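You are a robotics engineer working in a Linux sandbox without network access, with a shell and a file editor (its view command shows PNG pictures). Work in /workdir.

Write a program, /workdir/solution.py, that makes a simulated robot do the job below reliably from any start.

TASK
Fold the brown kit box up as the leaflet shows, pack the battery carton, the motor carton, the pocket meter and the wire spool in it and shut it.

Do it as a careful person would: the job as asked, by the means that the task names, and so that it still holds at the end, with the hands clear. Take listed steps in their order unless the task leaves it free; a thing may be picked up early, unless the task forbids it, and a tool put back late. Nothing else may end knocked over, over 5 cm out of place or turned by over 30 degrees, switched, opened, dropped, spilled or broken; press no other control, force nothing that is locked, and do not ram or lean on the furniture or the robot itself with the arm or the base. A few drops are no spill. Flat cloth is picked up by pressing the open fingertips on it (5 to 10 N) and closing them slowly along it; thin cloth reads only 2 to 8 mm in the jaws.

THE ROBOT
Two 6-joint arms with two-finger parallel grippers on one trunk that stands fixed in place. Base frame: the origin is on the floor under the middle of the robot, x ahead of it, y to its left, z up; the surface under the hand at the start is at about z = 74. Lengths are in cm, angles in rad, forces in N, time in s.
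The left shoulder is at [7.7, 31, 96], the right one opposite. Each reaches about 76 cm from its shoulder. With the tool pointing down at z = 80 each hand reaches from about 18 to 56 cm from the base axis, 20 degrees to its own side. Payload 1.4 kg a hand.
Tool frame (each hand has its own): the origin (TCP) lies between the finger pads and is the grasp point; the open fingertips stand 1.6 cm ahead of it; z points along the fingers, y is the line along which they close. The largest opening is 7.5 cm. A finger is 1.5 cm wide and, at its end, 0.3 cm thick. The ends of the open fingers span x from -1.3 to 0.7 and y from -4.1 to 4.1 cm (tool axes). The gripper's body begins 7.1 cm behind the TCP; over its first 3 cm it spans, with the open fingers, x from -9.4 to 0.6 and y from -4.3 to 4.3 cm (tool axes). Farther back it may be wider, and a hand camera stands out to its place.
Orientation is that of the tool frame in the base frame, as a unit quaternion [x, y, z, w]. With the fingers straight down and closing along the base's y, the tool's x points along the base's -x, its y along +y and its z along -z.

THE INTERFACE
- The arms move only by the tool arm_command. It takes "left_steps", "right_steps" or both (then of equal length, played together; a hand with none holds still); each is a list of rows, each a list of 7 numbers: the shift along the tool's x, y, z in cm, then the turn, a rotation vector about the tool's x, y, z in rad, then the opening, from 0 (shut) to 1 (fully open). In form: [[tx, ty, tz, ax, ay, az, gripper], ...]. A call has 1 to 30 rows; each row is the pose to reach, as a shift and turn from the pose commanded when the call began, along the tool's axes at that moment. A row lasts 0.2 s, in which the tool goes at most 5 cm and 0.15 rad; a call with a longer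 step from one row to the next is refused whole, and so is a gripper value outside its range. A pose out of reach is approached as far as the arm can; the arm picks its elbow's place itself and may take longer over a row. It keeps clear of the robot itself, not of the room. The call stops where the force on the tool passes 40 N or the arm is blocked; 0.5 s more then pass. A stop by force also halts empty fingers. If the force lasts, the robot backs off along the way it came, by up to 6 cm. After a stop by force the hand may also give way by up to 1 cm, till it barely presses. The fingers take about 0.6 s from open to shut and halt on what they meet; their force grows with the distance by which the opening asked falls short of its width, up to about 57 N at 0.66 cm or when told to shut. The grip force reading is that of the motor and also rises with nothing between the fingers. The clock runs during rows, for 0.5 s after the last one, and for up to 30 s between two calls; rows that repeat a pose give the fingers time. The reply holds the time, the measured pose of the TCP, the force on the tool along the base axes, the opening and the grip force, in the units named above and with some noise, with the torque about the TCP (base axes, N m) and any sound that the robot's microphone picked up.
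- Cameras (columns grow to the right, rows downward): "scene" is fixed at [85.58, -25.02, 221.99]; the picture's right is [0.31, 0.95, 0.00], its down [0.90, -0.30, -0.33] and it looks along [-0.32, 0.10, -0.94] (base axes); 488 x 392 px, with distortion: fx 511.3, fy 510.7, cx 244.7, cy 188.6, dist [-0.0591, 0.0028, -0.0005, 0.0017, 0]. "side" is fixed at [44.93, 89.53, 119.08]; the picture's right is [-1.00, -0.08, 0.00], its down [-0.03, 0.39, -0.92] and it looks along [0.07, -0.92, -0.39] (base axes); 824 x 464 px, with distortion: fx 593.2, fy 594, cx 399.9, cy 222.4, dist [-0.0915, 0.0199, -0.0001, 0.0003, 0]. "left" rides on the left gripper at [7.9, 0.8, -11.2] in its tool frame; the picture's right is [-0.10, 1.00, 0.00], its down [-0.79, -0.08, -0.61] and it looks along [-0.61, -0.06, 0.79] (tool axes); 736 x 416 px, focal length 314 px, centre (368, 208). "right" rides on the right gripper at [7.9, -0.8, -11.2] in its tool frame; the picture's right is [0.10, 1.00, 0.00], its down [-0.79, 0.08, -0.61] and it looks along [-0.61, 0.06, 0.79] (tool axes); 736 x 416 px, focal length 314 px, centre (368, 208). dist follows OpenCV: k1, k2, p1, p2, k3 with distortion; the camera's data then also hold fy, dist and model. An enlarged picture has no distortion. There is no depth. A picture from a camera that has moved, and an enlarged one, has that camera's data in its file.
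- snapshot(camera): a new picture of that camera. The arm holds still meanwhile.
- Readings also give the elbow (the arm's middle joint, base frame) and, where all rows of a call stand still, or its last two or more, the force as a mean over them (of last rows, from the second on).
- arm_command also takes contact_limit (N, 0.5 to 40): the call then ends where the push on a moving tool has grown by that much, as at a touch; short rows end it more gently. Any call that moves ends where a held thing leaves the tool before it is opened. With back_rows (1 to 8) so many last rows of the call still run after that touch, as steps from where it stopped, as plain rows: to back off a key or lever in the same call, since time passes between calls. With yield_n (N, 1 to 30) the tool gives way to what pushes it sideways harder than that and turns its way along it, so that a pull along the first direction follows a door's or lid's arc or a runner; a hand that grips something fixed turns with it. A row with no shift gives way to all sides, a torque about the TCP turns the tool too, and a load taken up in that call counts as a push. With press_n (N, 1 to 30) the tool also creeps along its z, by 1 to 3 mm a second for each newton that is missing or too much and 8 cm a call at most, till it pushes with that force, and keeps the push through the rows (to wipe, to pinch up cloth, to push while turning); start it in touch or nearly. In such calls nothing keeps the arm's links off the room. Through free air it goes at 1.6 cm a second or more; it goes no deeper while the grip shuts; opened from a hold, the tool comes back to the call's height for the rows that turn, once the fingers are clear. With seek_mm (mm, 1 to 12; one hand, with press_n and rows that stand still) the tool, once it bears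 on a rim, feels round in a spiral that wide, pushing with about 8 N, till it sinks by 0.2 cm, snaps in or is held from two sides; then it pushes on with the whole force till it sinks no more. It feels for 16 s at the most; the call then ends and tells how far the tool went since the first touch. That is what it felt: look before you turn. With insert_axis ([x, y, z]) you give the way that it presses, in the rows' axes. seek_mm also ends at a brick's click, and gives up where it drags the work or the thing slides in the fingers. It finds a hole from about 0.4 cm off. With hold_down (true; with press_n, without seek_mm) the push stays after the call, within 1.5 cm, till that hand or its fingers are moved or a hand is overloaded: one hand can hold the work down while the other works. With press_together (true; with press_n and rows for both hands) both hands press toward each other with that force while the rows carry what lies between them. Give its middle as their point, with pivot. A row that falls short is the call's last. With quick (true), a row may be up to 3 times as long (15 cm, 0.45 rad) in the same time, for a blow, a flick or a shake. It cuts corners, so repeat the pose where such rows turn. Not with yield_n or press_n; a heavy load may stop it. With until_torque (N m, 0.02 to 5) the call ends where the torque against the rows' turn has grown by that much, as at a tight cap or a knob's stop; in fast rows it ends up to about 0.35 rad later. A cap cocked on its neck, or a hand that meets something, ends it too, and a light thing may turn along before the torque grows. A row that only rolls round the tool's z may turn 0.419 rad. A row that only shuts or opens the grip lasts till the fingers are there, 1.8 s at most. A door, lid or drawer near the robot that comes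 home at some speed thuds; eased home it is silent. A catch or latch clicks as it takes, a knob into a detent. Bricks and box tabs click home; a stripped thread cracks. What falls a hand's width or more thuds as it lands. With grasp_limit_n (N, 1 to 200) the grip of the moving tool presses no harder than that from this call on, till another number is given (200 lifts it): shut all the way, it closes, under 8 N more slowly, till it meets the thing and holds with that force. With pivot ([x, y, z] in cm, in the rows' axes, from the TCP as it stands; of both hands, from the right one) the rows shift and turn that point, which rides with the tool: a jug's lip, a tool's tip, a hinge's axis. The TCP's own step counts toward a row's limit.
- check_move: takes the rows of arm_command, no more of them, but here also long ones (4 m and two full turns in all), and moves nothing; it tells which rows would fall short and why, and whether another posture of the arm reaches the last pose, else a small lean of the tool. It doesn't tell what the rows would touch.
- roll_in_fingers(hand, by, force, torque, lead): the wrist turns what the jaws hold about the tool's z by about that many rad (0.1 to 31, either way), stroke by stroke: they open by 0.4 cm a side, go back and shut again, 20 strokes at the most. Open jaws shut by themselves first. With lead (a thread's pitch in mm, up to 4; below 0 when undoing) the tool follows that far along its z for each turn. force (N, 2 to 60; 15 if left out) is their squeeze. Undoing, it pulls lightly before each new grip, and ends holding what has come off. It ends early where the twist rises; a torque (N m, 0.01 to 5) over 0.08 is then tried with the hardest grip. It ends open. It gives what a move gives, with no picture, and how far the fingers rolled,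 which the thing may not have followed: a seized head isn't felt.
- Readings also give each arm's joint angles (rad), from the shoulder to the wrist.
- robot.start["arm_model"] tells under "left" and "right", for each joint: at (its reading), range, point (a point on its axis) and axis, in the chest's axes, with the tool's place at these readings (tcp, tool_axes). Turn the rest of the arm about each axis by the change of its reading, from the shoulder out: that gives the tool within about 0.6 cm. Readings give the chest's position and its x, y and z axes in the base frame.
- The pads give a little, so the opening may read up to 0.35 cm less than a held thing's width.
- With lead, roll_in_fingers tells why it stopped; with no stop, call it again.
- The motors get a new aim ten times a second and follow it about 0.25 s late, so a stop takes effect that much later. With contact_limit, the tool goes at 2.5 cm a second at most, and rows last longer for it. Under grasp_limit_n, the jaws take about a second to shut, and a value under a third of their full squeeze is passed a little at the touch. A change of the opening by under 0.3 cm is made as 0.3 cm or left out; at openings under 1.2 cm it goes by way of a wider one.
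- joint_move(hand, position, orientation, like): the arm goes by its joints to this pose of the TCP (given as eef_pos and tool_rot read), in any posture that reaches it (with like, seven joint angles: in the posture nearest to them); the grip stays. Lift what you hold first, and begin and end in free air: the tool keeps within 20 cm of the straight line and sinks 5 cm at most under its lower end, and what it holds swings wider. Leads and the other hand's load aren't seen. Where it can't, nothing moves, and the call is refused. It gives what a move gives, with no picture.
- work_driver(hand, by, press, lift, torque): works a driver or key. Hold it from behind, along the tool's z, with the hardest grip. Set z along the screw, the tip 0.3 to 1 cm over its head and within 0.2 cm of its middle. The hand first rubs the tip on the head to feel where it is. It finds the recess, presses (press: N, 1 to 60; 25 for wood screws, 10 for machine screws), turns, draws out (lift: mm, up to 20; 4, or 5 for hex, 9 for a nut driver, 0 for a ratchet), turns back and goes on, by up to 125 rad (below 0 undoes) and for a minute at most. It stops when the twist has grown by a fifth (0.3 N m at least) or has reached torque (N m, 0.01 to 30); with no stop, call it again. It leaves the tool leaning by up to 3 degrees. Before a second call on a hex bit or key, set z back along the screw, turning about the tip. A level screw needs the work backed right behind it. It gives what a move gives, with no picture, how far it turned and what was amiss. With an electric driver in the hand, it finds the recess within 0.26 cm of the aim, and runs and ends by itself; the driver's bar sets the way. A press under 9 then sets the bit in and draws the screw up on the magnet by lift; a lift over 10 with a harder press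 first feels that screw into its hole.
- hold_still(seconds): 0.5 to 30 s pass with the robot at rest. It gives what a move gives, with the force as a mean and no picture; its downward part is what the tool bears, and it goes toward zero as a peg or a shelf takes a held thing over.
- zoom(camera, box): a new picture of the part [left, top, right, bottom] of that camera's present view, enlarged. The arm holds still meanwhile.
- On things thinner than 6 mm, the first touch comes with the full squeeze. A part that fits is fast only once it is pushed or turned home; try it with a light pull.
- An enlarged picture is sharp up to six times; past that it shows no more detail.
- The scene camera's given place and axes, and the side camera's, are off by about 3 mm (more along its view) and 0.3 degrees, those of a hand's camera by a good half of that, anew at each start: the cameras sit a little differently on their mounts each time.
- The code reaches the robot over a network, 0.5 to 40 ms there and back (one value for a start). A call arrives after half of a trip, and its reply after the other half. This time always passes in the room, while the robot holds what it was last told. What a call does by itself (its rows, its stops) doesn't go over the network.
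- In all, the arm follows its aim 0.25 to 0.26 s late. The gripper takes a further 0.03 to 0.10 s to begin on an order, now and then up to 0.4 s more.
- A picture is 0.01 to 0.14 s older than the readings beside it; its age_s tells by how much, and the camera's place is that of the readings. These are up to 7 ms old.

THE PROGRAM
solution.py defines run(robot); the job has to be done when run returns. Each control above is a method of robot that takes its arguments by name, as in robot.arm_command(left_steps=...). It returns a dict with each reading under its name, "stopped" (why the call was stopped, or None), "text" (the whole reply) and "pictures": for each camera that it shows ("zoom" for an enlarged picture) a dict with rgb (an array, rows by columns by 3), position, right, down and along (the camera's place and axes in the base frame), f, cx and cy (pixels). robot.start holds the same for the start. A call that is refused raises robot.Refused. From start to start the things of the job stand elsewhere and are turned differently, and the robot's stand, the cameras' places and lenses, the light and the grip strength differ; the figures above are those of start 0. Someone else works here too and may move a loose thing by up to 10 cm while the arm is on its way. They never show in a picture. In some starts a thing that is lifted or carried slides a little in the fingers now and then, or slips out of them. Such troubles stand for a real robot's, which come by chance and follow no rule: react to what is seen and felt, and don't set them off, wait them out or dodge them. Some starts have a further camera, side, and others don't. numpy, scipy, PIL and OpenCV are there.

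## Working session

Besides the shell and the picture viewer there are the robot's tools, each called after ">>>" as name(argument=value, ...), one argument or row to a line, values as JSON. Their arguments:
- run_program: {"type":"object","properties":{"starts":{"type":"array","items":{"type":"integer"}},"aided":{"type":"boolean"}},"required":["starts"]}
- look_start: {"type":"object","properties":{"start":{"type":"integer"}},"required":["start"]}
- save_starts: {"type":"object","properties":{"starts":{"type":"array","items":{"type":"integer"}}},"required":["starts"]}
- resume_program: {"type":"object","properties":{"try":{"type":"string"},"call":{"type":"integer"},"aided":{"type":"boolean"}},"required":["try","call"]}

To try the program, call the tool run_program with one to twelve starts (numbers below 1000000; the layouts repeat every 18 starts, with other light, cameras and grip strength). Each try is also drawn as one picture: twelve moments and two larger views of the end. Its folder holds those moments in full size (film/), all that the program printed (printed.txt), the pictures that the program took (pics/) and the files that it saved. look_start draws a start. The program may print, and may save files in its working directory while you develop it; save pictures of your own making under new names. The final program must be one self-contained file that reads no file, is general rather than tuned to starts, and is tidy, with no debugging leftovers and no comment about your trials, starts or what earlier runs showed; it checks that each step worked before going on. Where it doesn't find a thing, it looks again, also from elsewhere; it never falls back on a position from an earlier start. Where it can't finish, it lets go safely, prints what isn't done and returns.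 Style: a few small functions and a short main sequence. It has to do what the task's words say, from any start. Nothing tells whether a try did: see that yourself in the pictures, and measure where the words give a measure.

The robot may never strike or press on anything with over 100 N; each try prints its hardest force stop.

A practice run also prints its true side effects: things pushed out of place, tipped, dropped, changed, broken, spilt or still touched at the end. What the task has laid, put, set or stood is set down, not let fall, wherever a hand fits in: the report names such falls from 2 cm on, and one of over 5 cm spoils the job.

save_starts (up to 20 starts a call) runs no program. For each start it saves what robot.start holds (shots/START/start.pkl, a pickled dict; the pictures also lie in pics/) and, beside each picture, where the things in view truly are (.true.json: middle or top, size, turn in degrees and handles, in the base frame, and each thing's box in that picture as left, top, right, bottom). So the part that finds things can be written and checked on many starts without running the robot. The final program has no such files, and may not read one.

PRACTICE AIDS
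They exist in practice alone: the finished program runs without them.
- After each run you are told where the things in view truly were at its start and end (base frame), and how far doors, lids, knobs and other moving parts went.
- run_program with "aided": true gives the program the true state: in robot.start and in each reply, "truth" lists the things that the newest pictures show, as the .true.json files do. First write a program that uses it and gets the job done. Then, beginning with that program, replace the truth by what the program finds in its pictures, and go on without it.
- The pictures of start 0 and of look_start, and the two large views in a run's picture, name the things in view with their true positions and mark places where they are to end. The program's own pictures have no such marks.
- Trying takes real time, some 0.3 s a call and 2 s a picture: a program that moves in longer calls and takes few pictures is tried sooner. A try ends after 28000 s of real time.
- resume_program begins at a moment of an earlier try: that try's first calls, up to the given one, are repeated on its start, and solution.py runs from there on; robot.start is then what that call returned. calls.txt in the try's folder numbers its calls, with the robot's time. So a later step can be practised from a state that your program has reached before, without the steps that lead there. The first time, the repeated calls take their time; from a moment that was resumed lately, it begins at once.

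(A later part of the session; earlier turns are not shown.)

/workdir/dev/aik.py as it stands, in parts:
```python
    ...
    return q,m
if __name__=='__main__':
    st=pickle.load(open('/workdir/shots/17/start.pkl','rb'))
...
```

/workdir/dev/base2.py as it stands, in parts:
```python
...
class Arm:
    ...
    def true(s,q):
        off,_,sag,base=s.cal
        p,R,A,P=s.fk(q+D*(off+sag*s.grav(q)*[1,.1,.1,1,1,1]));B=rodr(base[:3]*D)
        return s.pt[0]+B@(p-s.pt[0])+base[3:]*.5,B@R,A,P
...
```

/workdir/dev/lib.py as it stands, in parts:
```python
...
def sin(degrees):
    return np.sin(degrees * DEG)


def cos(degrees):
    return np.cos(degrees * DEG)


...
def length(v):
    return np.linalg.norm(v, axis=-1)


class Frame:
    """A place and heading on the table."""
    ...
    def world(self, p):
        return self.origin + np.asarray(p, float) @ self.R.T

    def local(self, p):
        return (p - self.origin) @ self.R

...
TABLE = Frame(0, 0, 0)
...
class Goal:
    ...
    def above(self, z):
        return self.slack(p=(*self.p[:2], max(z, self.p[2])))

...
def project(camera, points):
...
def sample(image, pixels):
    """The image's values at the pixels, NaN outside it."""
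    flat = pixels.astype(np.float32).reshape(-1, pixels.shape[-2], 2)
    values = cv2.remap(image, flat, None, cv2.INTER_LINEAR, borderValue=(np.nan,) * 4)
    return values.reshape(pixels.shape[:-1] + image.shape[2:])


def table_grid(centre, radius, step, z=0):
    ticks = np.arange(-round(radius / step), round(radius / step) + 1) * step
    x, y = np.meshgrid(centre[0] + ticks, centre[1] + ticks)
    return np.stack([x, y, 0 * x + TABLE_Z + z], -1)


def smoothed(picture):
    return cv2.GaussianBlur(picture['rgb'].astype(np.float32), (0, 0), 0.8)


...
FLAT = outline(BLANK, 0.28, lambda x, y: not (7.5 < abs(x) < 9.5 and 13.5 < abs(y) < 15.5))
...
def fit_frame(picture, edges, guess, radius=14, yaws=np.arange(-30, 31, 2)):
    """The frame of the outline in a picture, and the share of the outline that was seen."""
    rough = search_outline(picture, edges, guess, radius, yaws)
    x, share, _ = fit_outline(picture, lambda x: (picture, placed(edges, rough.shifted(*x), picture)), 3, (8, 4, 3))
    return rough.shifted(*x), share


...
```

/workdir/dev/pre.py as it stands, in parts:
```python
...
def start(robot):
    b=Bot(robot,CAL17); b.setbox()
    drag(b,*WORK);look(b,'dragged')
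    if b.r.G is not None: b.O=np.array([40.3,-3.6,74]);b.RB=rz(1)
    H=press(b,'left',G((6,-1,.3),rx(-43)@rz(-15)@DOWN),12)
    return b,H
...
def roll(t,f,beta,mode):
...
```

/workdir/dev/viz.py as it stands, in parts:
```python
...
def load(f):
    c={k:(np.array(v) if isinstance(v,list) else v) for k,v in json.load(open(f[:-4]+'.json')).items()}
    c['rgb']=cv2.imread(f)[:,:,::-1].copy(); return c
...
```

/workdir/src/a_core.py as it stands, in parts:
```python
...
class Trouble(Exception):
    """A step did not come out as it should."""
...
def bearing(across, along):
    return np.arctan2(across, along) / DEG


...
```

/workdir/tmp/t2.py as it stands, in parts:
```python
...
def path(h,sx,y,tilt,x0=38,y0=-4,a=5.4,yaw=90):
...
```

```bash
cd /workdir; for d in runs/081*; do grep -v "calibrate_arm\|calibrate.cal" $d/log.txt | cut -c1-260| tail -22; done; cat > dev/ps.py <<'EOF'
"""ps.py RUNGLOB [stage/tag filter] [cols] [scale] [last n]: sheet of the pictures kept by the harness"""
import sys,glob,pickle,cv2,numpy as np
def pics(g,flt=''):
    for f in sorted(glob.glob('/workdir/runs/%s*/pics.pkl'%g)):
        for p in pickle.load(open(f,'rb')):
            if flt in p['stage']+' '+p['tag']+' '+p['kind']: p['run']=f.split('/')[3];p['pic']=dict(p['cam'],rgb=cv2.imdecode(p['png'],1));yield p
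def sheet(ims,cols=4,scale=.5,out='/workdir/tmp/a.png'):
    h=max(i.shape[0] for _,i in ims);w=max(i.shape[1] for _,i in ims);o=[]
    for t,i in ims:
        c=np.zeros((h,w,3),np.uint8);c[:i.shape[0],:i.shape[1]]=np.nan_to_num(i[...,::-1]).clip(0,255);c=cv2.resize(c,None,fx=scale,fy=scale,interpolation=cv2.INTER_AREA)
        cv2.putText(c,t,(3,14),0,.5,(0,255,255),1);o.append(c)
    while len(o)%cols:o.append(o[0]*0)
    cv2.imwrite(out,np.vstack([np.hstack(o[k:k+cols]) for k in range(0,len(o),cols)]))
if __name__=='__main__':
    a=sys.argv[1:]+['']*5;P=list(pics(a[0],a[1]))[-int(a[4] or 99):];print(len(P),P[0]['pic']['rgb'].shape)
    sheet([('%s #%d %s'%(p['run'][9:],p['n'],p['stage']),p['pic']['rgb']) for p in P],int(a[2] or 4),float(a[3] or .5))
EOF
python3 dev/ps.py 081 survey 5 .4
```

```text
fit 1 rms [0.2] [286] 0.1s
fit 2 rms [0.2 0.3] [286, 296] 0.1s
fit 3 rms [0.2 0.3 0.2] [286, 296, 122] 0.2s
fit 5 rms [0.4 0.3 0.3 0.3 0.3] [296, 122, 195, 272] 0.3s
fit 8 rms [0.6 0.4 0.3 0.4 0.4 0.3 0.4 0.4] [272, 254, 228, 239] 0.7s
fit 16 rms [0.7 0.4 0.5 0.4 0.3 0.4 0.4 0.5 0.5 0.9 0.9 0.4 0.6 1.  0.6 0.5] [294, 179, 300, 242] 0.7s
fit 1 rms [0.1] [147] 0.1s
fit 2 rms [0.2 0.1] [147, 190] 0.2s
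fit 3 rms [0.2 0.1 0.1] [147, 190, 168] 0.3s
fit 5 rms [0.3 0.2 0.3 0.2 0.2] [190, 168, 143, 126] 0.4s
fit 8 rms [0.5 0.4 0.6 0.6 0.4 0.3 0.5 0.3] [126, 174, 164, 248] 0.5s
fit 16 rms [0.6 0.6 0.6 0.9 0.4 0.3 0.7 0.7 0.6 0.5 0.3 0.4 0.5 0.5 0.6 0.3] [187, 165, 126, 150] 0.9s
world offset [-0.26 -0.6  -0.1 ] -0.08
left [[-0.1, -0.4, -0.4, 2.4, -0.1, 1.5], [0.0, 0.4, -0.0, 0.2, 0.3, 0.0], [-0.1, -0.6, 0.0, 0.8, -0.7, -1.7], [-0.0, 0.8, -0.1, -1.3, 0.6, -0.3]]
right [[-0.1, 0.2, 0.9, 1.3, -0.0, 1.7], [0.0, 0.5, -2.8, 1.0, 0.6, 0.0], [-0.1, -1.4, -0.0, 0.4, -1.4, -1.0], [-1.2, -1.7, -0.0, -0.9, 0.4, 0.1]]
== survey call 106 t=0
== DONE call 111 t=0
== END BW=-0 FW=-0 IW=0 LBE=0 LFE=-0 LLWg=0 LS=0 L=0 LF=0 RBE=0 RFE=-0 RLWg=0 RS=0 WT=-0
fit 1 rms [0.1] [188] 0.1s
fit 2 rms [0.1 0.2] [188, 228] 0.2s
fit 3 rms [0.1 0.2 0.2] [188, 228, 258] 0.2s
fit 5 rms [0.1 0.3 0.2 0.2 0.2] [228, 258, 195, 258] 0.3s
fit 8 rms [0.3 0.3 0.3 0.5 0.4 0.4 0.4 0.6] [258, 148, 300, 179] 0.6s
fit 16 rms [0.3 0.3 0.3 0.9 0.4 0.6 0.3 0.5 0.3 0.5 0.7 0.5 0.9 0.5 0.5 0.8] [246, 265, 196, 200] 0.7s
fit 1 rms [0.2] [176] 0.1s
fit 2 rms [0.2 0.1] [176, 154] 0.2s
fit 3 rms [0.2 0.1 0.2] [176, 154, 183] 0.1s
fit 5 rms [0.2 0.2 0.3 0.2 0.2] [154, 183, 153, 195] 0.4s
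fit 8 rms [0.3 0.3 0.6 0.3 0.3 0.7 0.3 0.2] [195, 135, 138, 226] 0.6s
fit 16 rms [0.3 0.8 0.5 0.8 0.5 0.6 0.4 0.6 0.8 0.5 0.2 0.4 0.3 0.4 1.  0.6] [166, 182, 152, 154] 1.0s
world offset [-0.42 -0.22 -0.1 ] -0.13
left [[-0.4, 1.4, -0.0, -5.6, -1.8, 1.8], [-0.0, 0.3, 1.0, 0.2, 0.6, -0.0], [-0.4, -1.3, 0.1, -4.7, 0.7, 0.9], [-0.3, 0.3, -0.0, -0.5, 0.3, 0.3]]
right [[0.1, -0.3, 0.1, 0.4, 1.1, -2.0], [0.0, 0.4, -2.0, 0.9, 0.8, -0.0], [0.1, -0.4, 0.0, -1.5, 0.5, -0.5], [-0.3, -0.2, -0.0, 0.3, -0.3, 0.5]]
== survey call 105 t=0
== DONE call 110 t=0
== END BW=-0 FW=-0 IW=0 LBE=0 LFE=-0 LLWg=0 LS=0 L=0 LF=0 RBE=0 RFE=-0 RLWg=0 RS=0 WT=-0
10 (392, 488, 3)
```

View /workdir/tmp/a.png

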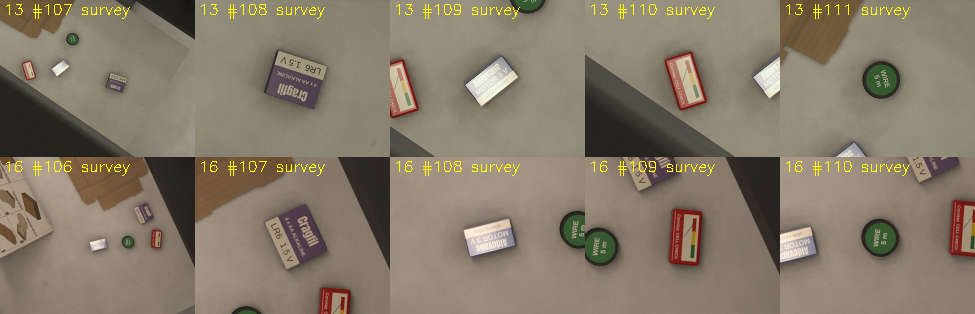

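```bash
cd /workdir; cat > src/d_items.py <<'EOF'
# ---------------------------------------------------------------- finding the things to pack

SIZES = {'battery carton': (5.9, 5.2, 1.6), 'motor carton': (5.5, 3.2, 2.2),
         'pocket meter': (6.2, 3.4, 2.0), 'wire spool': (4.2, 4.2, 2.1)}
HUES = {'battery carton': 272, 'motor carton': 215, 'pocket meter': 0, 'wire spool': 130}
RING = np.array([(cos(a), sin(a)) for a in range(0, 360, 10)])
CELL = 0.125


@dataclass
class Item:
    name: str
    size: tuple
    frame: Frame

    def round(self):
        return self.name == 'wire spool' and self.size[0] == self.size[1]

    def corners(self):
        base = RING if self.round() else [(1, 1), (-1, 1), (-1, -1), (1, -1)]
        return self.frame.world([(x / 2, y / 2, z) for x, y in base for z in (0, 1)] * np.array(self.size))

    def distance(self, points):
        """From the item's footprint, seen from above."""
        return length((abs(self.frame.local(points)[..., :2]) - np.array(self.size[:2]) / 2).clip(0))


def top_view(picture, centre, radius):
    """The table seen from above, its plain background, and where the picture does not reach."""
    grid = table_grid(centre, radius, CELL, 1)
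    view = sample(smoothed(picture), project(picture, grid))
    outside = np.isnan(view[..., 0])
    view[outside] = np.median(view[~outside], 0) if not outside.all() else 0
    return grid, view, cv2.medianBlur(view.astype(np.uint8), 101).astype(np.float32), outside


def sharp_edges(image):
    image = cv2.GaussianBlur(image, (0, 0), 0.8)
    slope = np.hypot(*np.gradient(image, axis=(0, 1))).max(-1)
    return (slope > max(0.022, 4 * np.median(slope))).astype(np.uint8)


def blobs(picture, centre, radius):
    """For each small thing that stands out from its background: the points of its outline, and its colours."""
    grid, view, background, _ = top_view(picture, centre, radius)
    ratio = (view + 15) / (background + 15)
    mask = cv2.morphologyEx(sharp_edges(np.log(ratio)), cv2.MORPH_CLOSE, np.ones((3, 3)))
    for contour in cv2.findContours(mask, cv2.RETR_EXTERNAL, cv2.CHAIN_APPROX_NONE)[0]:
        cv2.drawContours(mask, [contour], 0, 1, -1)
    mask = cv2.morphologyEx(mask, cv2.MORPH_OPEN, np.ones((5, 5)))
    for contour in cv2.findContours(mask, cv2.RETR_EXTERNAL, cv2.CHAIN_APPROX_NONE)[0]:
        hull = cv2.convexHull(contour)
        if 9 < cv2.contourArea(hull) * CELL ** 2 < 60:
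            inside = cv2.fillConvexPoly(np.zeros_like(mask), hull, 1) > 0
            yield grid[hull[:, 0, 1], hull[:, 0, 0]], cv2.cvtColor(ratio[inside][None], cv2.COLOR_RGB2HSV)[0]


def fit_item(name, size, points, eye):
    """The item whose silhouette best matches an outline, and by how much it misses."""
    extent, middle = (points[:, :2] @ RING.T).max(0), (points.max(0) + points.min(0)) / 2

    def misses(x):
        rays = Item(name, size, Frame(*x[:3])).corners() - eye
        seen = eye + rays * (points[0, 2] - eye[2]) / rays[:, 2:]
        return np.r_[(seen[:, :2] @ RING.T).max(0) + x[3] - extent, 8 * (x[3] - 0.15)]
    yaw = min(range(0, 180, 10), key=lambda yaw: misses([*middle[:2], yaw, 0.15]).std())
    fit = least_squares(misses, [*middle[:2], yaw, 0.15], loss='soft_l1', f_scale=0.2, x_scale=(1, 1, 20, 1))
    return Item(name, size, Frame(*fit.x[:3])), np.sqrt(np.mean(fit.fun ** 2))


def spot_items(picture, centre, radius):
    """The items in a picture, by name: told by their shape and, unless glare hides it, by their colour."""
    matches = []
    for n, (points, hsv) in enumerate(blobs(picture, centre, radius)):
        shares = {name: np.mean((abs((hsv[:, 0] - hue + 180) % 360 - 180) < 22) & (hsv[:, 1] > 0.2))
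                  for name, hue in {**HUES, 'card': 33}.items()}
        for name, (a, b, c) in SIZES.items():
            colour = min(shares[name], 0.2) - min(max(v for k, v in shares.items() if k != name), 0.2)
            for size, odd in (((a, b, c), 0), ((a, c, b), 0.1)):
                item, miss = fit_item(name, size, points, picture['position'])
                matches.append((miss + odd - colour - 0.1 * np.mean(hsv[:, 2] > 1.2), n, item, miss, shares, np.mean(hsv[:, 2] > 1.2)))
    found, used = {}, set()
    for cost, n, item, *rest in sorted(matches, key=lambda match: match[0]):
        if cost < 0.6 and n not in used and item.name not in found:
            found[item.name] = item
            item.dbg = cost, *rest
            used.add(n)
    return found
EOF
./B; cat > dev/t4.py <<'EOF'
import sys,pickle,json,time;sys.path.insert(0,'/workdir/dev')
from lib import *
import ps
def ev(tag,pic,c,r,T,off=np.zeros(3)):
    t=time.time();F=spot_items(pic,c,r);o=tag
    for n in SIZES:
        if n in F:
            i=F[n];d=i.frame.origin-T[n]['centre']-off if n in T else np.ones(3)*99
            o+=' |%s %s c%.2f m%.2f'%(n[:3],'FALSE' if length(d[:2])>2.5 else '%.1f,%.1f y%.0f'%(*d[:2],0 if i.round() else (i.frame.yaw-T[n]['yaw']+90)%180-90),*i.dbg[:2])+('!' if i.size!=SIZES[n] else '')
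        else: o+=' |-'
    print(o,'%.1fs'%(time.time()-t))
if __name__=='__main__':
  if len(sys.argv)>1:
    for p in ps.pics(sys.argv[1],sys.argv[2]):
        c=p['pic'];ray=c['along']+c['right']*(244-c['cx'])/c['f']+c['down']*(196-c['cy'])/c['f'];ev(p['run'][9:]+' #%d'%p['n'],c,c['position']+ray*(74-c['position'][2])/ray[2],30,p['truth'])
  else:
    for s in range(18):
        st=pickle.load(open(f'/workdir/shots/{s}/start.pkl','rb'));T={}
        for k in st['pictures']: T.update({t['name']:t for t in json.load(open(f'/workdir/shots/{s}/pics/000_{k}.true.json'))['things']})
        f,_=fit_frame(st['pictures']['scene'],FLAT,Frame(42,-10,0),32,np.arange(-60,61,2))
        ev(str(s),st['pictures']['scene'],TABLE.world((46,18,0)),30,T,f.origin-T['brown kit box']['centre'])
EOF
python3 dev/t4.py; python3 dev/t4.py 081 survey
```

```text
0 |bat 0.1,-0.5 y5 c0.20 m0.31 |mot 0.1,-0.1 y-0 c0.03 m0.23 |poc 0.2,-0.2 y-1 c-0.00 m0.20 |wir 0.5,-0.4 y0 c0.24 m0.34! 0.3s
1 |bat 0.2,0.1 y1 c0.13 m0.24 |- |poc -0.1,-0.0 y-2 c0.09 m0.21 |- 0.2s
2 |- |mot 0.1,-0.1 y-3 c-0.00 m0.20 |- |wir -0.2,-0.4 y53 c0.20 m0.30! 0.3s
3 |bat -0.3,-0.2 y-1 c0.11 m0.21 |mot -0.0,-0.3 y2 c-0.05 m0.15 |poc -0.3,0.2 y3 c0.07 m0.19 |wir -0.2,-0.4 y-83 c0.22 m0.32! 0.3s
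4 |- |mot 0.1,0.0 y-1 c0.05 m0.25 |poc -0.1,-0.1 y-4 c0.08 m0.22 |wir -0.1,-0.1 y0 c0.20 m0.40 0.4s
5 |bat 0.1,-0.0 y1 c0.05 m0.14 |mot 0.3,0.0 y-1 c-0.04 m0.16 |poc 0.2,0.1 y1 c0.04 m0.17 |wir 0.1,0.0 y0 c0.19 m0.39 0.3s
6 |bat 0.2,0.3 y1 c0.02 m0.14 |mot 0.2,0.4 y-2 c0.01 m0.21 |poc 0.2,0.2 y1 c0.03 m0.21 |- 0.2s
7 |bat -0.1,-0.2 y2 c0.08 m0.18 |mot -0.1,-0.2 y0 c0.08 m0.28 |- |wir 0.0,-0.1 y0 c0.19 m0.39 0.3s
8 |bat 0.1,0.0 y-0 c0.05 m0.15 |mot 0.2,0.1 y-0 c0.04 m0.24 |poc 0.2,0.1 y1 c0.09 m0.21 |wir 0.3,0.2 y0 c0.26 m0.46 0.4s
9 |bat -0.2,-0.6 y2 c0.16 m0.31 |mot FALSE c0.29 m0.24! |poc -0.1,-0.3 y-2 c0.05 m0.17 |- 0.4s
10 |bat 0.3,0.3 y-84 c0.28 m0.31 |- |poc -0.0,0.1 y-1 c0.09 m0.22 |wir -0.1,0.1 y0 c0.25 m0.45 0.3s
11 |- |mot -0.3,-0.4 y8 c0.00 m0.20 |poc -0.1,-0.3 y-0 c0.09 m0.20 |- 0.1s
12 |- |mot -0.1,-0.0 y1 c-0.10 m0.10 |poc -0.0,-0.1 y-1 c0.03 m0.14 |wir -0.1,-0.0 y0 c0.14 m0.34 0.3s
13 |bat 0.2,-0.0 y-1 c0.11 m0.14 |mot 0.2,0.2 y0 c0.06 m0.12 |poc FALSE c0.52 m0.52 |wir 0.0,0.1 y0 c0.24 m0.44 0.4s
14 |bat 0.4,-0.2 y1 c0.08 m0.20 |mot 0.1,-0.2 y-1 c0.02 m0.22 |poc -0.2,-0.2 y-5 c0.40 m0.54 |wir 0.1,-0.2 y0 c0.17 m0.37 0.3s
15 |bat FALSE c0.50 m0.41! |mot 0.1,-0.3 y-2 c0.07 m0.28 |poc 0.1,-0.4 y-1 c-0.02 m0.12 |wir -0.0,-0.3 y0 c0.17 m0.37 0.2s
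16 |bat -0.2,0.3 y1 c0.10 m0.16 |- |- |wir FALSE c0.50 m0.45! 0.2s
17 |bat 0.1,-0.1 y4 c0.02 m0.16 |mot -0.0,0.0 y-0 c-0.06 m0.14 |poc -0.0,-0.1 y-1 c0.04 m0.17 |- 0.5s
13 #107 |bat -0.1,0.1 y-3 c0.26 m0.41 |mot FALSE c0.50 m0.50 |poc FALSE c0.16 m0.21 |wir -0.1,0.1 y0 c0.29 m0.49 0.2s
13 #108 |bat -0.1,0.0 y-3 c0.18 m0.38 |- |- |- 0.1s
13 #109 |bat FALSE c0.56 m0.46! |mot -0.1,0.2 y2 c0.30 m0.39 |poc -0.2,0.6 y-8 c0.13 m0.34 |wir 0.9,0.8 y72 c0.24 m0.34! 0.2s
13 #110 |- |mot 0.9,-0.6 y51 c0.41 m0.51 |- |- 0.1s
13 #111 |- |- |- |wir -0.1,0.1 y0 c0.29 m0.49 0.1s
16 #106 |bat -0.1,0.4 y1 c0.31 m0.49 |mot -0.1,0.5 y-1 c0.41 m0.49 |poc -0.2,0.5 y3 c0.23 m0.39 |wir -0.2,0.4 y0 c0.44 m0.64 0.2s
16 #107 |bat -0.1,0.4 y1 c0.22 m0.43 |- |- |wir FALSE c0.51 m0.31 0.2s
16 #108 |- |- |poc FALSE c0.27 m0.26 |wir 0.3,0.0 y8 c0.23 m0.33! 0.1s
16 #109 |bat 0.1,1.5 y90 c0.43 m0.65 |- |poc -0.2,0.5 y3 c0.23 m0.42 |wir -0.3,0.6 y0 c0.36 m0.56 0.2s
16 #110 |bat 0.4,1.9 y66 c0.37 m0.47! |mot -0.7,0.8 y82 c0.26 m0.38 |poc 0.2,0.2 y2 c0.16 m0.33 |wir -0.2,0.5 y0 c0.47 m0.67 0.2s
```

```bash
cd /workdir; cat > dev/t5.py <<'EOF'
import sys,pickle,json,time;sys.path.insert(0,'/workdir/dev')
from lib import *
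import ps
o=[]
for p in ps.pics('081','survey'):
    if p['n'] in(107,109) and '13' in p['run'] or p['n'] in(106,109) and '16' in p['run']:
        c=np.array(p['truth']['pocket meter']['centre'])+(-3,3,0)
        grid,view,bg,_=top_view(p['pic'],c,13);r=np.log((view+15)/(bg+15));s=np.hypot(*np.gradient(cv2.GaussianBlur(r,(0,0),.8),axis=(0,1))).max(-1)
        o+=[(p['run'],view*1.4),('',128+r*200),('',np.dstack([s*2000]*3))]
ps.sheet(o,6,1.2)
EOF
python3 dev/t5.py
```

```text
(no output)
```

View /workdir/tmp/a.png

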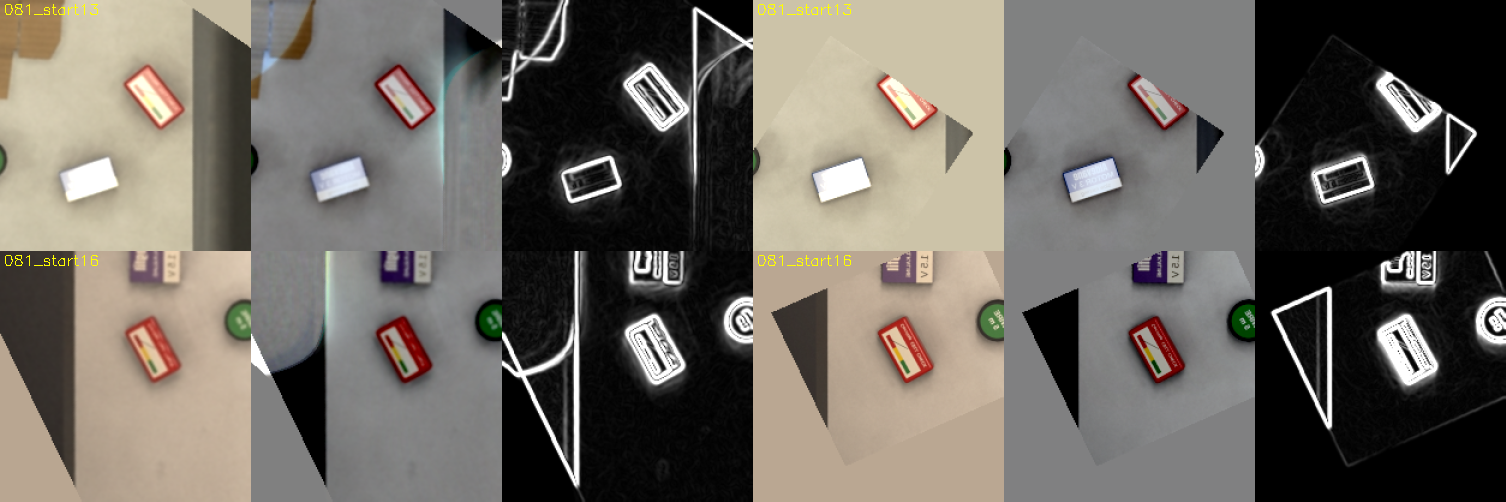

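```bash
cd /workdir; python3 - <<'EOF'
s=open('src/d_items.py').read()
s=s[:s.index('def top_view')]+'''def top_view(picture, centre, radius):
    """The table seen from above: its points, colours relative to the bare table, and their slopes."""
    grid = table_grid(centre, radius, CELL, 1)
    view = sample(smoothed(picture), project(picture, grid)) + 15
    seen = ~np.isnan(view[..., 0])
    if seen.mean() < 0.05:
        raise Trouble('the place is out of the picture')
    light = view[seen & (view.sum(-1) >= np.median(view[seen].sum(-1)))]
    grey = light[light[:, 2] / light[:, 0] >= np.median(light[:, 2] / light[:, 0])]
    view /= np.median(grey, 0)
    slopes = np.nan_to_num(np.gradient(np.log(view), axis=(1, 0)))
    return grid, cv2.cvtColor(np.nan_to_num(view), cv2.COLOR_RGB2HSV), slopes


def has_hue(hsv, hue):
    return (abs((hsv[..., 0] - hue + 180) % 360 - 180) < 24) & (hsv[..., 1] > 0.22) & (hsv[..., 2] > 0.15)


def silhouette(item, eye, z):
    """Points round the item as seen from `eye` against the level z, and the outward bearing at each."""
    rays = item.corners() - eye
    hull = cv2.convexHull((eye + rays * (z - eye[2]) / rays[:, 2:])[:, :2].astype(np.float32))[:, 0]
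    sides = np.roll(hull, -1, 0) - hull
    ends = np.cumsum(length(sides))
    way = np.linspace(0, ends[-1], 60, endpoint=False)
    k = np.searchsorted(ends, way)
    return hull[k] + sides[k] * (1 - (ends[k] - way) / length(sides[k]))[:, None], bearing(-sides[k, 0], sides[k, 1])


def match_items(grid, hsv, slopes, coloured, eye):
    """(score, item) of each kind of item near the middle of a patch: an edge all round it, and bare table beyond."""
    middle = len(grid) // 2
    busy = np.maximum(coloured, np.tanh(np.hypot(*slopes).max(-1) / 0.08))
    scores = []
    for c, s in RING:
        edge = (abs(c * slopes[0] + s * slopes[1]) - abs(c * slopes[1] - s * slopes[0])).max(-1)
        scores.append(np.tanh(edge.clip(0) / 0.04) - np.roll(busy, (-round(4.5 * s), -round(4.5 * c)), (0, 1)))
    windows = np.lib.stride_tricks.sliding_window_view(np.array(scores), (33, 33), (1, 2))
    for name, (a, b, c) in SIZES.items():
        best = -np.inf, None
        for size, unusual in (((a, b, c), 0), ((a, c, b), 0.15)):
            for yaw in range(0, 180, 4):
                points, out = silhouette(Item(name, size, Frame(*grid[middle, middle, :2], yaw)), eye, grid[0, 0, 2])
                i, j = (((points - grid[0, 0, :2]) / CELL).round().astype(int) - 16).clip(0, windows.shape[1] - 1).T
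                total = windows[(out / 10).round().astype(int) % 36, j, i].mean(0) - unusual
                if total.max() > best[0]:
                    j, i = np.array(np.unravel_index(total.argmax(), total.shape)) + middle - 16
                    best = total.max(), Item(name, size, Frame(*grid[j, i, :2], yaw))
        inside = hsv[best[1].distance(grid) == 0]
        shares = {other: min(has_hue(inside, hue).mean(), 0.25) for other, hue in {**HUES, 'card': 32}.items()}
        best[1].dbg = best[0], shares[name] - max(v for k, v in shares.items() if k != name)
        yield best[0] + shares.pop(name) - max(shares.values()), best[1]


def spot_items(picture, centre, radius):
    """The items in a picture, by name: told by their shape and, unless glare hides it, by their colour."""
    half, matches, found = 64, [], {}
    grid, hsv, slopes = top_view(picture, centre, radius + half * CELL)
    coloured = np.any([has_hue(hsv, hue) for hue in HUES.values()], 0).astype(np.float32)
    heat = cv2.GaussianBlur(np.maximum(coloured, 0.6 * (hsv[..., 2] > 1.2)), (0, 0), 1.4 / CELL)[half:-half, half:-half]
    peaks = np.argwhere((heat > 0.1) & (heat == cv2.dilate(heat, np.ones((31, 31)))))
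    for j, i in sorted(peaks, key=lambda peak: -heat[tuple(peak)])[:12]:
        patch = np.s_[j:j + 2 * half + 1, i:i + 2 * half + 1]
        matches += match_items(grid[patch], hsv[patch], slopes[(slice(None), *patch)], coloured[patch], picture['position'])
    for score, item in sorted(matches, key=lambda match: -match[0]):
        if score > 0.3 and item.name not in found and all(o.distance(item.frame.origin) > 0.5 for o in found.values()):
            found[item.name] = item
    return found
'''
open('src/d_items.py','w').write(s)
EOF
./B; sed -i 's/c%.2f m%.2f/s%.2f c%.2f/' dev/t4.py; python3 dev/t4.py | sed 's/0\././g'; python3 dev/t4.py 081 survey| sed 's/0\././g'
```

```text
0 |bat .2,-.4 y3 s.45 c.05 |mot .1,-.2 y-3 s.43 c.25 |poc .3,-.2 y0 s.49 c.20 |wir .2,-.1 y0 s.71 c.25 .5s
1 |bat .1,.1 y0 s.49 c.10 |mot -.5,-.1 y4 s.18 c.25 |poc -.1,.0 y0 s.67 c.07 |wir .3,.1 y0 s.45 c.25 .7s
2 |- |mot .2,.2 y2 s.39 c.25 |poc -.1,.4 y-2 s.47 c.07 |wir .1,.1 y0 s.69 c.25 .5s
3 |bat -.2,-.2 y-2 s.48 c.09 |mot -.2,-.1 y2 s.47 c.25 |poc -.3,.2 y-1 s.73 c.06 |wir -.4,.1 y0 s.70 c.25 .4s
4 |bat -.0,-.0 y-1 s.32 c.07 |mot -.0,.0 y-1 s.49 c.25 |poc -.1,.1 y-3 s.67 c.05 |wir -.1,-.0 y0 s.77 c.25 .6s
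5 |- |mot .2,.1 y2 s.61 c.25 |poc .1,.2 y-2 s.76 c.00 |wir .1,.1 y0 s.79 c.25 .5s
6 |- |mot .2,.4 y0 s.58 c.25 |poc .2,.2 y-1 s.70 c.18 |wir .2,.2 y0 s.67 c.25 .5s
7 |- |mot .2,.0 y-3 s.51 c.25 |poc .1,-.1 y1 s.78 c.09 |wir .0,-.1 y0 s.79 c.25 .5s
8 |- |mot -.1,.0 y4 s.55 c.25 |poc .2,.2 y-1 s.66 c.08 |wir .2,.1 y0 s.76 c.25 .4s
9 |bat -.1,-.5 y-3 s.48 c.10 |mot .1,-.1 y3 s.53 c.25 |poc .0,-.2 y0 s.70 c.09 |wir .1,.1 y0 s.51 c.25 .7s
10 |bat -.1,-.1 y0 s.42 c.00 |mot -.1,-.3 y-4 s.29 c.25 |poc -.1,.1 y0 s.67 c.00 |wir -.0,.1 y0 s.73 c.25 .5s
11 |- |mot -.1,-.2 y-1 s.37 c.25 |poc -.1,-.2 y0 s.54 c.06 |wir .0,-.3 y0 s.31 c.14 .6s
12 |bat -.1,-.1 y-1 s.42 c.06 |mot -.1,-.0 y0 s.37 c.22 |poc .1,-.1 y0 s.65 c.00 |wir .0,-.0 y0 s.74 c.25 .5s
13 |- |mot .1,.2 y-2 s.75 c.00 |poc .1,.4 y1 s.43 c.14 |wir -.0,.0 y0 s.74 c.25 .4s
14 |bat .5,-.1 y-2 s.48 c.12 |mot .1,-.1 y1 s.58 c.25 |poc .1,-.1 y-1 s.66 c.06 |wir .1,-.2 y0 s.77 c.25 .5s
15 |bat .1,-.2 y2 s.48 c.00 |mot .2,-.2 y2 s.50 c.25 |poc .1,-.2 y-3 s.68 c.00 |wir -.1,-.3 y0 s.76 c.25 .8s
16 |- |- |poc -.1,.0 y-1 s.47 c.10 |wir -.1,.0 y0 s.26 c.22 .4s
17 |bat 1.9,-.9 y1 s.32 c.10 |mot .0,.1 y1 s.61 c.25 |poc .1,-.0 y0 s.68 c.06 |wir .9,-1.1 y-59 s.08 c.25! .6s
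13 #107 |bat -.1,.4 y2 s.39 c.07 |mot -.1,.2 y-2 s.64 c.00 |poc -.0,-.1 y1 s.67 c.22 |wir -.2,-.1 y0 s.76 c.25 .4s
13 #108 |bat -.2,.2 y2 s.56 c.24 |- |- |- .2s
13 #109 |- |mot -.1,.2 y-2 s.58 c.04 |poc -.3,.3 y1 s.37 c.22 |wir -.0,.2 y0 s.31 c.16 .3s
13 #110 |- |mot -.2,-.1 y6 s.32 c.03 |poc -.1,.2 y1 s.63 c.22 |- .2s
13 #111 |- |- |- |wir -.0,.0 y0 s.68 c.25 .2s
16 #106 |bat -.2,.1 y1 s.63 c.18 |mot -.0,.1 y2 s.59 c.03 |poc -.1,.1 y3 s.65 c.15 |wir -.1,.1 y0 s.73 c.25 .5s
16 #107 |bat -.2,.2 y1 s.60 c.25 |- |poc -.5,.2 y7 s.33 c.24 |- .2s
16 #108 |- |mot -.1,.2 y-2 s.52 c.06 |- |wir .0,.1 y0 s.47 c.25 .2s
16 #109 |bat -.2,.9 y1 s.34 c.20 |- |poc -.3,.3 y3 s.61 c.20 |wir -.4,.4 y0 s.55 c.25 .3s
16 #110 |bat -.2,.8 y1 s.27 c.13 |mot -.3,.2 y2 s.38 c.04 |poc .4,-.1 y3 s.51 c.24! |wir -.1,.2 y0 s.66 c.25 .4s
```

```bash
cd /workdir; cat > dev/t6.py <<'EOF'
import sys,pickle,json,time;sys.path.insert(0,'/workdir/dev')
from lib import *
np.set_printoptions(precision=2,suppress=True,linewidth=200)
for n in ('battery carton','motor carton'):
  for s in (0,3,5,6,7,8,10,13,14,15):
    st=pickle.load(open(f'/workdir/shots/{s}/start.pkl','rb'));T={t['name']:t for t in json.load(open(f'/workdir/shots/{s}/pics/000_scene.true.json'))['things']}
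    f,_=fit_frame(st['pictures']['scene'],FLAT,Frame(42,-10,0),32,np.arange(-60,61,2));c=T[n]['centre']+f.origin-T['brown kit box']['centre']
    grid,hsv,_=top_view(st['pictures']['scene'],TABLE.world((46,18,0)),38);h=hsv[Item(n,SIZES[n],Frame(*c[:2],T[n]['yaw'])).distance(grid)==0]
    k=h[:,1]>.12;print(n[:3],s,np.histogram(h[k,0],np.arange(0,361,20))[0]*100//len(h),np.percentile(h[:,1],[25,50,75,90]))
EOF
python3 dev/t6.py
```

```text
bat 0 [ 0  0  0  0  0  0  0  0  0  0  0  0  0 33  7  0  0  0] [0.07 0.09 0.17 0.21]
bat 3 [ 0  0  0  0  0  0  0  0  0  0  0  0  0 39  2  0  0  0] [0.05 0.09 0.18 0.22]
bat 5 [ 0  0  0  0  0  0  0  0  0  0  0  0  0 30 12  0  0  0] [0.08 0.11 0.16 0.19]
bat 6 [ 0  0  0  0  0  0  0  0  0  0  0  0  0 36  5  0  0  0] [0.05 0.09 0.18 0.21]
bat 7 [ 0  0  0  0  0  0  0  0  0  0  0  0  0 49  1  0  0  0] [0.06 0.12 0.18 0.21]
bat 8 [ 0  0  0  0  0  0  0  0  0  0  0  0  0 42  3  0  0  0] [0.05 0.11 0.18 0.21]
bat 10 [ 0  0  0  0  0  0  0  0  0  0  0  0  0 20  5  0  0  0] [0.07 0.09 0.12 0.15]
bat 13 [ 0  0  0  0  0  0  0  0  0  0  0  0  0 26 10  0  0  0] [0.07 0.09 0.15 0.17]
bat 14 [ 0  0  0  0  0  0  0  0  0  0  0  0  0 37  4  0  0  0] [0.06 0.1  0.18 0.23]
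bat 15 [0 0 0 0 0 0 0 0 0 0 0 0 0 2 6 0 0 0] [0.07 0.09 0.11 0.12]
mot 0 [ 0  0  0  0  0  0  0  0  0  0 37 27  0  0  0  0  0  0] [0.04 0.22 0.31 0.38]
mot 3 [ 0  0  0  0  0  0  0  0  0  0 16 68  0  0  0  0  0  0] [0.24 0.32 0.37 0.44]
mot 5 [ 0  0  0  0  0  0  0  0  0  0 12 48  0  0  0  0  0  0] [0.05 0.2  0.27 0.32]
mot 6 [ 0  0  0  0  0  0  0  0  0  0 39 13  0  0  0  0  0  0] [0.04 0.15 0.34 0.41]
mot 7 [ 0  0  0  0  0  0  0  0  0  0  1 79  0  0  0  0  0  0] [0.21 0.29 0.34 0.39]
mot 8 [ 0  0  0  0  0  0  0  0  0  0 35 36  0  0  0  0  0  0] [0.09 0.26 0.35 0.46]
mot 10 [ 0  0  0  0  0  0  0  0  0  0 26 13  0  0  0  0  0  0] [0.02 0.07 0.23 0.31]
mot 13 [0 0 0 0 0 0 0 0 0 0 0 3 0 0 0 0 0 0] [0.08 0.1  0.11 0.12]
mot 14 [ 0  0  0  0  0  0  0  0  0  0 47 15  0  0  0  0  0  0] [0.04 0.24 0.34 0.42]
mot 15 [ 0  0  0  0  0  0  0  0  0  0 61  3  0  0  0  0  0  0] [0.04 0.24 0.33 0.41]
```

```bash
cd /workdir; python3 - <<'EOF'
s=open('src/d_items.py').read()
s=s.replace("'battery carton': 272, 'motor carton': 215","'battery carton': 277, 'motor carton': 222").replace("< 24) & (hsv[..., 1] > 0.22)","< 24) & (hsv[..., 1] > 0.09)")
s=s.replace("        yield best[0] + shares.pop(name) - max(shares.values()), best[1]","        if inside[:, 2].all():\n            yield best[0] + shares.pop(name) - max(shares.values()), best[1]").replace("score > 0.3 and","score > 0.45 and")
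open('src/d_items.py','w').write(s)
EOF
./B;python3 dev/t4.py | sed 's/0\././g; s/|\(...\) [^ ]* [^ ]* s/|\1 /g'; python3 dev/t4.py 081 survey| sed 's/0\././g'
```

```text
0 |bat .55 c.25 |mot .43 c.25 |poc .50 c.06 |wir .71 c.25 .6s
1 |bat .53 c.25 |- |poc .67 c.00 |wir .45 c.25 .8s
2 |bat .23 c.25 |mot .39 c.25 |poc .45 c.00 |wir .69 c.25 .7s
3 |bat .48 c.25 |mot .47 c.25 |poc .73 c.00 |wir .70 c.25 .6s
4 |bat .33 c.24 |mot .50 c.25 |poc .66 c.00 |wir .77 c.25 .5s
5 |bat .57 c.15 |mot .63 c.25 |poc .76 c.00 |wir .79 c.25 .6s
6 |bat .58 c.25 |mot .57 c.25 |poc .71 c.02 |wir .67 c.25 1.1s
7 |bat .62 c.25 |mot .51 c.25 |poc .78 c.00 |wir .79 c.25 .7s
8 |bat .62 c.25 |mot .55 c.25 |poc .67 c.00 |wir .76 c.25 .5s
9 |bat .52 c.25 |mot .53 c.25 |poc .70 c.00 |wir .50 c.25 .7s
10 |bat .42 c.20 |mot .29 c.25 |poc .65 c.00 |wir .73 c.25 .5s
11 |- |mot .37 c.25 |poc .53 c.00 |wir .30 c.25 1.1s
12 |bat .42 c.24 |mot .37 c.25 |poc .65 c.00 |wir .74 c.25 .6s
13 |bat .55 c.23 |mot .75 c.25 |- |wir .74 c.25 .5s
14 |bat .58 c.24 |mot .58 c.25 |poc .66 c.00 |wir .77 c.25 .7s
15 |bat .46 c.08 |mot .50 c.25 |poc .67 c.00 |wir .76 c.25 .8s
16 |bat .56 c.25 |mot .35 c.25 |- |wir .26 c.25 .7s
17 |bat .60 c.25 |mot .61 c.25 |poc .68 c.00 |- .8s
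13 #107 |bat -.1,.0 y2 s.63 c.21 |mot -.1,.2 y-2 s.64 c.25 |poc -.0,-.1 y1 s.67 c.18 |wir -.2,-.1 y0 s.76 c.25 .5s
13 #108 |bat -.0,.2 y2 s.56 c.23 |- |- |- .2s
13 #109 |- |mot -.1,.2 y-2 s.58 c.25 |- |- .4s
13 #110 |- |- |poc -.1,.2 y1 s.63 c.21 |- .3s
13 #111 |- |- |- |wir -.0,.0 y0 s.68 c.25 .3s
16 #106 |bat -.2,.1 y1 s.63 c.25 |mot -.0,.1 y2 s.59 c.25 |poc -.1,.1 y3 s.65 c.02 |wir -.1,.1 y0 s.73 c.25 .5s
16 #107 |bat -.2,.2 y1 s.60 c.23 |- |- |- .3s
16 #108 |- |mot -.1,.2 y-2 s.52 c.25 |- |- .3s
16 #109 |- |- |poc -.3,.3 y3 s.61 c.14 |- .4s
16 #110 |- |- |poc .4,-.1 y3 s.51 c.19! |wir -.1,.2 y0 s.66 c.25 .5s
```

```bash
cd /workdir; for r in 077 070 060; do head -3 runs/$r*/log.txt | cut -c1-200; done; grep -h "left the tool" runs/*/log.txt | cut -c1-330 | tail -2; grep -l "^#[0-9]* d " runs/*/log.txt | wc -l;  grep -h -A1 "^#[0-9]* d " runs/*/log.txt | cut -c1-120 | sort -u | head -20
```

```text
#166 r b~73 BW=73 B-0.3,0.3,-0.0 y-5 t0 |r -3.5,-9.8,10.05 e-0.5,0.2,0.3 F-1,-2,1 |l 0.0,9.0,0.93 e0.0,0.2,0.0 F1,1,13
#167 r b~91 BW=91 L=39 B-0.3,0.3,-0.0 y-5 t0 |r -3.5,-6.1,8.20 e-0.5,-0.3,0.1 F-6,-7,6 |l 0.0,9.1,0.92 e0.0,0.3,0.0 F1,1,14
#170 left b~40 L=17 LF=-1 B-0.3,0.4,-0.0 y-5 t0 |l 0.1,9.3,1.02 e0.1,0.5,0.1 F3,-1,10
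#130 l145 gap3.07 f4.1 r-1.2,-0.2,-0.3 FW=89 IW=39 LBE=81 LS=91 RBE=82 RFE=90 RS=90 WT=98 B-0.2,-0.4,-0.0 y-4 t0 |l 1.0,8.8,2.52 e0.0,-0.5,0.7 F5,-3,5
#131 !! ['stopped in row 2 (left hand): the held thing left the tool; the commanded pose is now the measured one'] stopped in row 2 (left hand): the held thing left the tool; the commanded pose is now
#132 l155 gap2.51 f3.4 r-0.7,0.0,-0.3 FW=90 IW=50 LBE=81 LS=91 RBE=82 RFE=90 RS=90 WT=98 B-0.3,-0.3,-0.0 y-4 t0 |l 0.9,8.8,2.13 e-0.1,-0.5,1.2 F-1,2,8
#31 back gap1.49 f0.2 r-0.1,0.2,0.1 err 0.3  LS=72 B-0.3,0.1,0.1 y-1 t0 |r 8.7,-4.0,0.60 e-0.2,-0.0,-0.2 F-8,-6,0
#32 up gap3.04 f0.1 r-0.2,0.1,-0.1 err 0.3  LS=68 B-0.3,0.1,-0.0 y-1 t0 |r 8.8,-3.9,5.57 e-0.1,0.1,-0.2 F6,3,-1
#36 s130gap1.58 f2.5 LS=129 RBE=1 |r 6.2,-3.7,2.36 e-0.0,-0.2,0.1 F8,0,3
#131 !! ['stopped in row 2 (left hand): the held thing left the tool; the commanded pose is now the measured one'] stopped in row 2 (left hand): the held thing left the tool; the commanded pose is now the measured one
#132 !! ['stopped in row 4 (left hand): the held thing left the tool; the commanded pose is now the measured one'] stopped in row 4 (left hand): the held thing left the tool; the commanded pose is now the measured one
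2
#10 dragged  B1.3,3.4,0.1 y1 t0
#2 d  |r -0.3,-5.2,0.13 e-0.3,-0.2,-0.2 F4,1,11
#3 d  B-2.4,-7.1,-0.0 y-1 t0 |r -3.4,-15.8,0.25 e0.9,0.1,-0.0 F2,4,8
#3 d  B0.2,-0.5,-0.0 y1 t0 |r -0.1,-6.1,0.37 e0.5,1.9,0.1 F-6,0,8
#4 d  B0.0,-2.6,-0.0 y1 t0 |r -0.0,-8.7,0.47 e1.2,2.2,0.2 F3,5,10
#5 d  B-0.3,-5.6,-0.0 y1 t0 |r -0.4,-12.0,0.36 e1.4,1.9,0.1 F2,4,8
#6 d  B-0.6,-8.3,-0.0 y1 t0 |r -0.7,-14.8,0.46 e1.7,2.1,0.2 F3,4,9
#7 d  B1.3,3.4,0.1 y1 t0 |r -0.2,-4.8,3.07 e-0.2,0.2,-0.2 F6,3,-3
#7 dragged  B-2.6,-7.2,-0.0 y-1 t0
--
```

```bash
cd /workdir; f=$(grep -l "dragged" runs/*/log.txt | tail -1); echo $f; cut -c1-150 $f | head -75
```

```text
runs/050_start17/log.txt
#7 dragged  B-2.6,-7.2,-0.0 y-1 t0
#12 close gap4.62 f1.1 r0.5,-0.5,0.2 err 6.0  LS=2 |r 9.0,-3.8,0.09 e0.2,0.2,-0.2 F2,1,15
#14 f20 gap4.46 f15.7 r0.1,0.1,0.1 err 9.4  LS=24 |r 9.0,-4.1,0.13 e0.1,-0.1,-0.1 F-1,0,22
#15 top gap4.42 f15.2 r-0.3,-0.6,-0.2 err 9.3  LS=39 |r 9.0,-4.2,0.20 e0.1,-0.2,-0.1 F-3,-0,18
#17 open gap5.41 f0.1 r-0.1,-0.8,0.1 err 2.8  LS=18 |r 9.2,-4.0,0.20 e0.3,-0.0,-0.1 F1,0,8
#18 shut gap4.42 f16.0 r0.4,-1.1,0.3 err 7.7  LS=15 |r 9.2,-3.8,0.06 e0.4,0.2,-0.2 F-2,-2,21
#19 f47 gap4.26 f15.1 r-0.2,-0.1,0.2 err 7.7  LS=60 |r 8.9,-4.0,0.24 e0.1,0.0,-0.0 F-3,-2,14
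#21 open gap5.45 f0.0 r-0.1,-0.5,0.2 err 2.8  LS=30 |r 9.1,-3.9,0.18 e0.2,0.1,-0.1 F-10,-4,8
#22 shut gap4.03 f16.4 r0.3,-0.2,-0.2 err 7.6  LS=31 |r 9.1,-4.0,0.01 e0.2,0.0,-0.3 F-3,-0,21
#23 f47 gap3.66 f14.4 r-0.0,0.2,-0.2 err 7.8  LS=79 |r 8.9,-4.0,0.28 e0.0,-0.0,-0.0 F-1,2,12
#25 open gap5.45 f0.1 r-0.2,-0.1,0.1 err 2.7  LS=42 |r 9.0,-3.9,0.15 e0.1,0.1,-0.1 F9,5,8
#26 shut gap1.58 f4.9 r-0.2,2.1,0.2 err 7.2  LS=69 |r 7.8,-4.0,0.00 e-1.1,0.0,-0.3 F-3,0,21
#28 grip gap0.20 f54.4 r0.3,-0.3,0.6 err 5.2  LS=90 |r 8.9,-3.9,0.07 e0.0,0.1,-0.2 F1,-0,16
#29 twist gap0.26 f54.0 r0.0,1.7,0.8 err 5.4  BW=1 LS=120 RBE=1 B0.1,0.1,0.2 y-1 t1 |r 8.9,-4.0,0.27 e0.0,-0.0,-0.0 F5,5,13
#31 back gap1.49 f0.2 r-0.1,0.2,0.1 err 0.3  LS=72 B-0.3,0.1,0.1 y-1 t0 |r 8.7,-4.0,0.60 e-0.2,-0.0,-0.2 F-8,-6,0
#32 wide gap7.49 f0.1 r-0.4,0.2,0.1 err 3.8  LS=68 RBE=1 B-0.3,0.1,-0.0 y-1 t0 |r 3.2,-4.1,0.09 e-0.1,-0.1,-0.2 F-3,-4,13
#33 o105 gap6.11 f0.0 r-0.7,0.6,-0.1 err 10.0 LS=99 RBE=1 B-0.4,0.1,-0.0 y-1 t0 |r 3.2,-4.4,0.13 e-0.1,-0.4,-0.2 F4,0,14
#34 !! ['stopped in row 6 (right hand): the arm was blocked (hand on something outside); the commanded pose is now the measured one'] stopped in row 6
```

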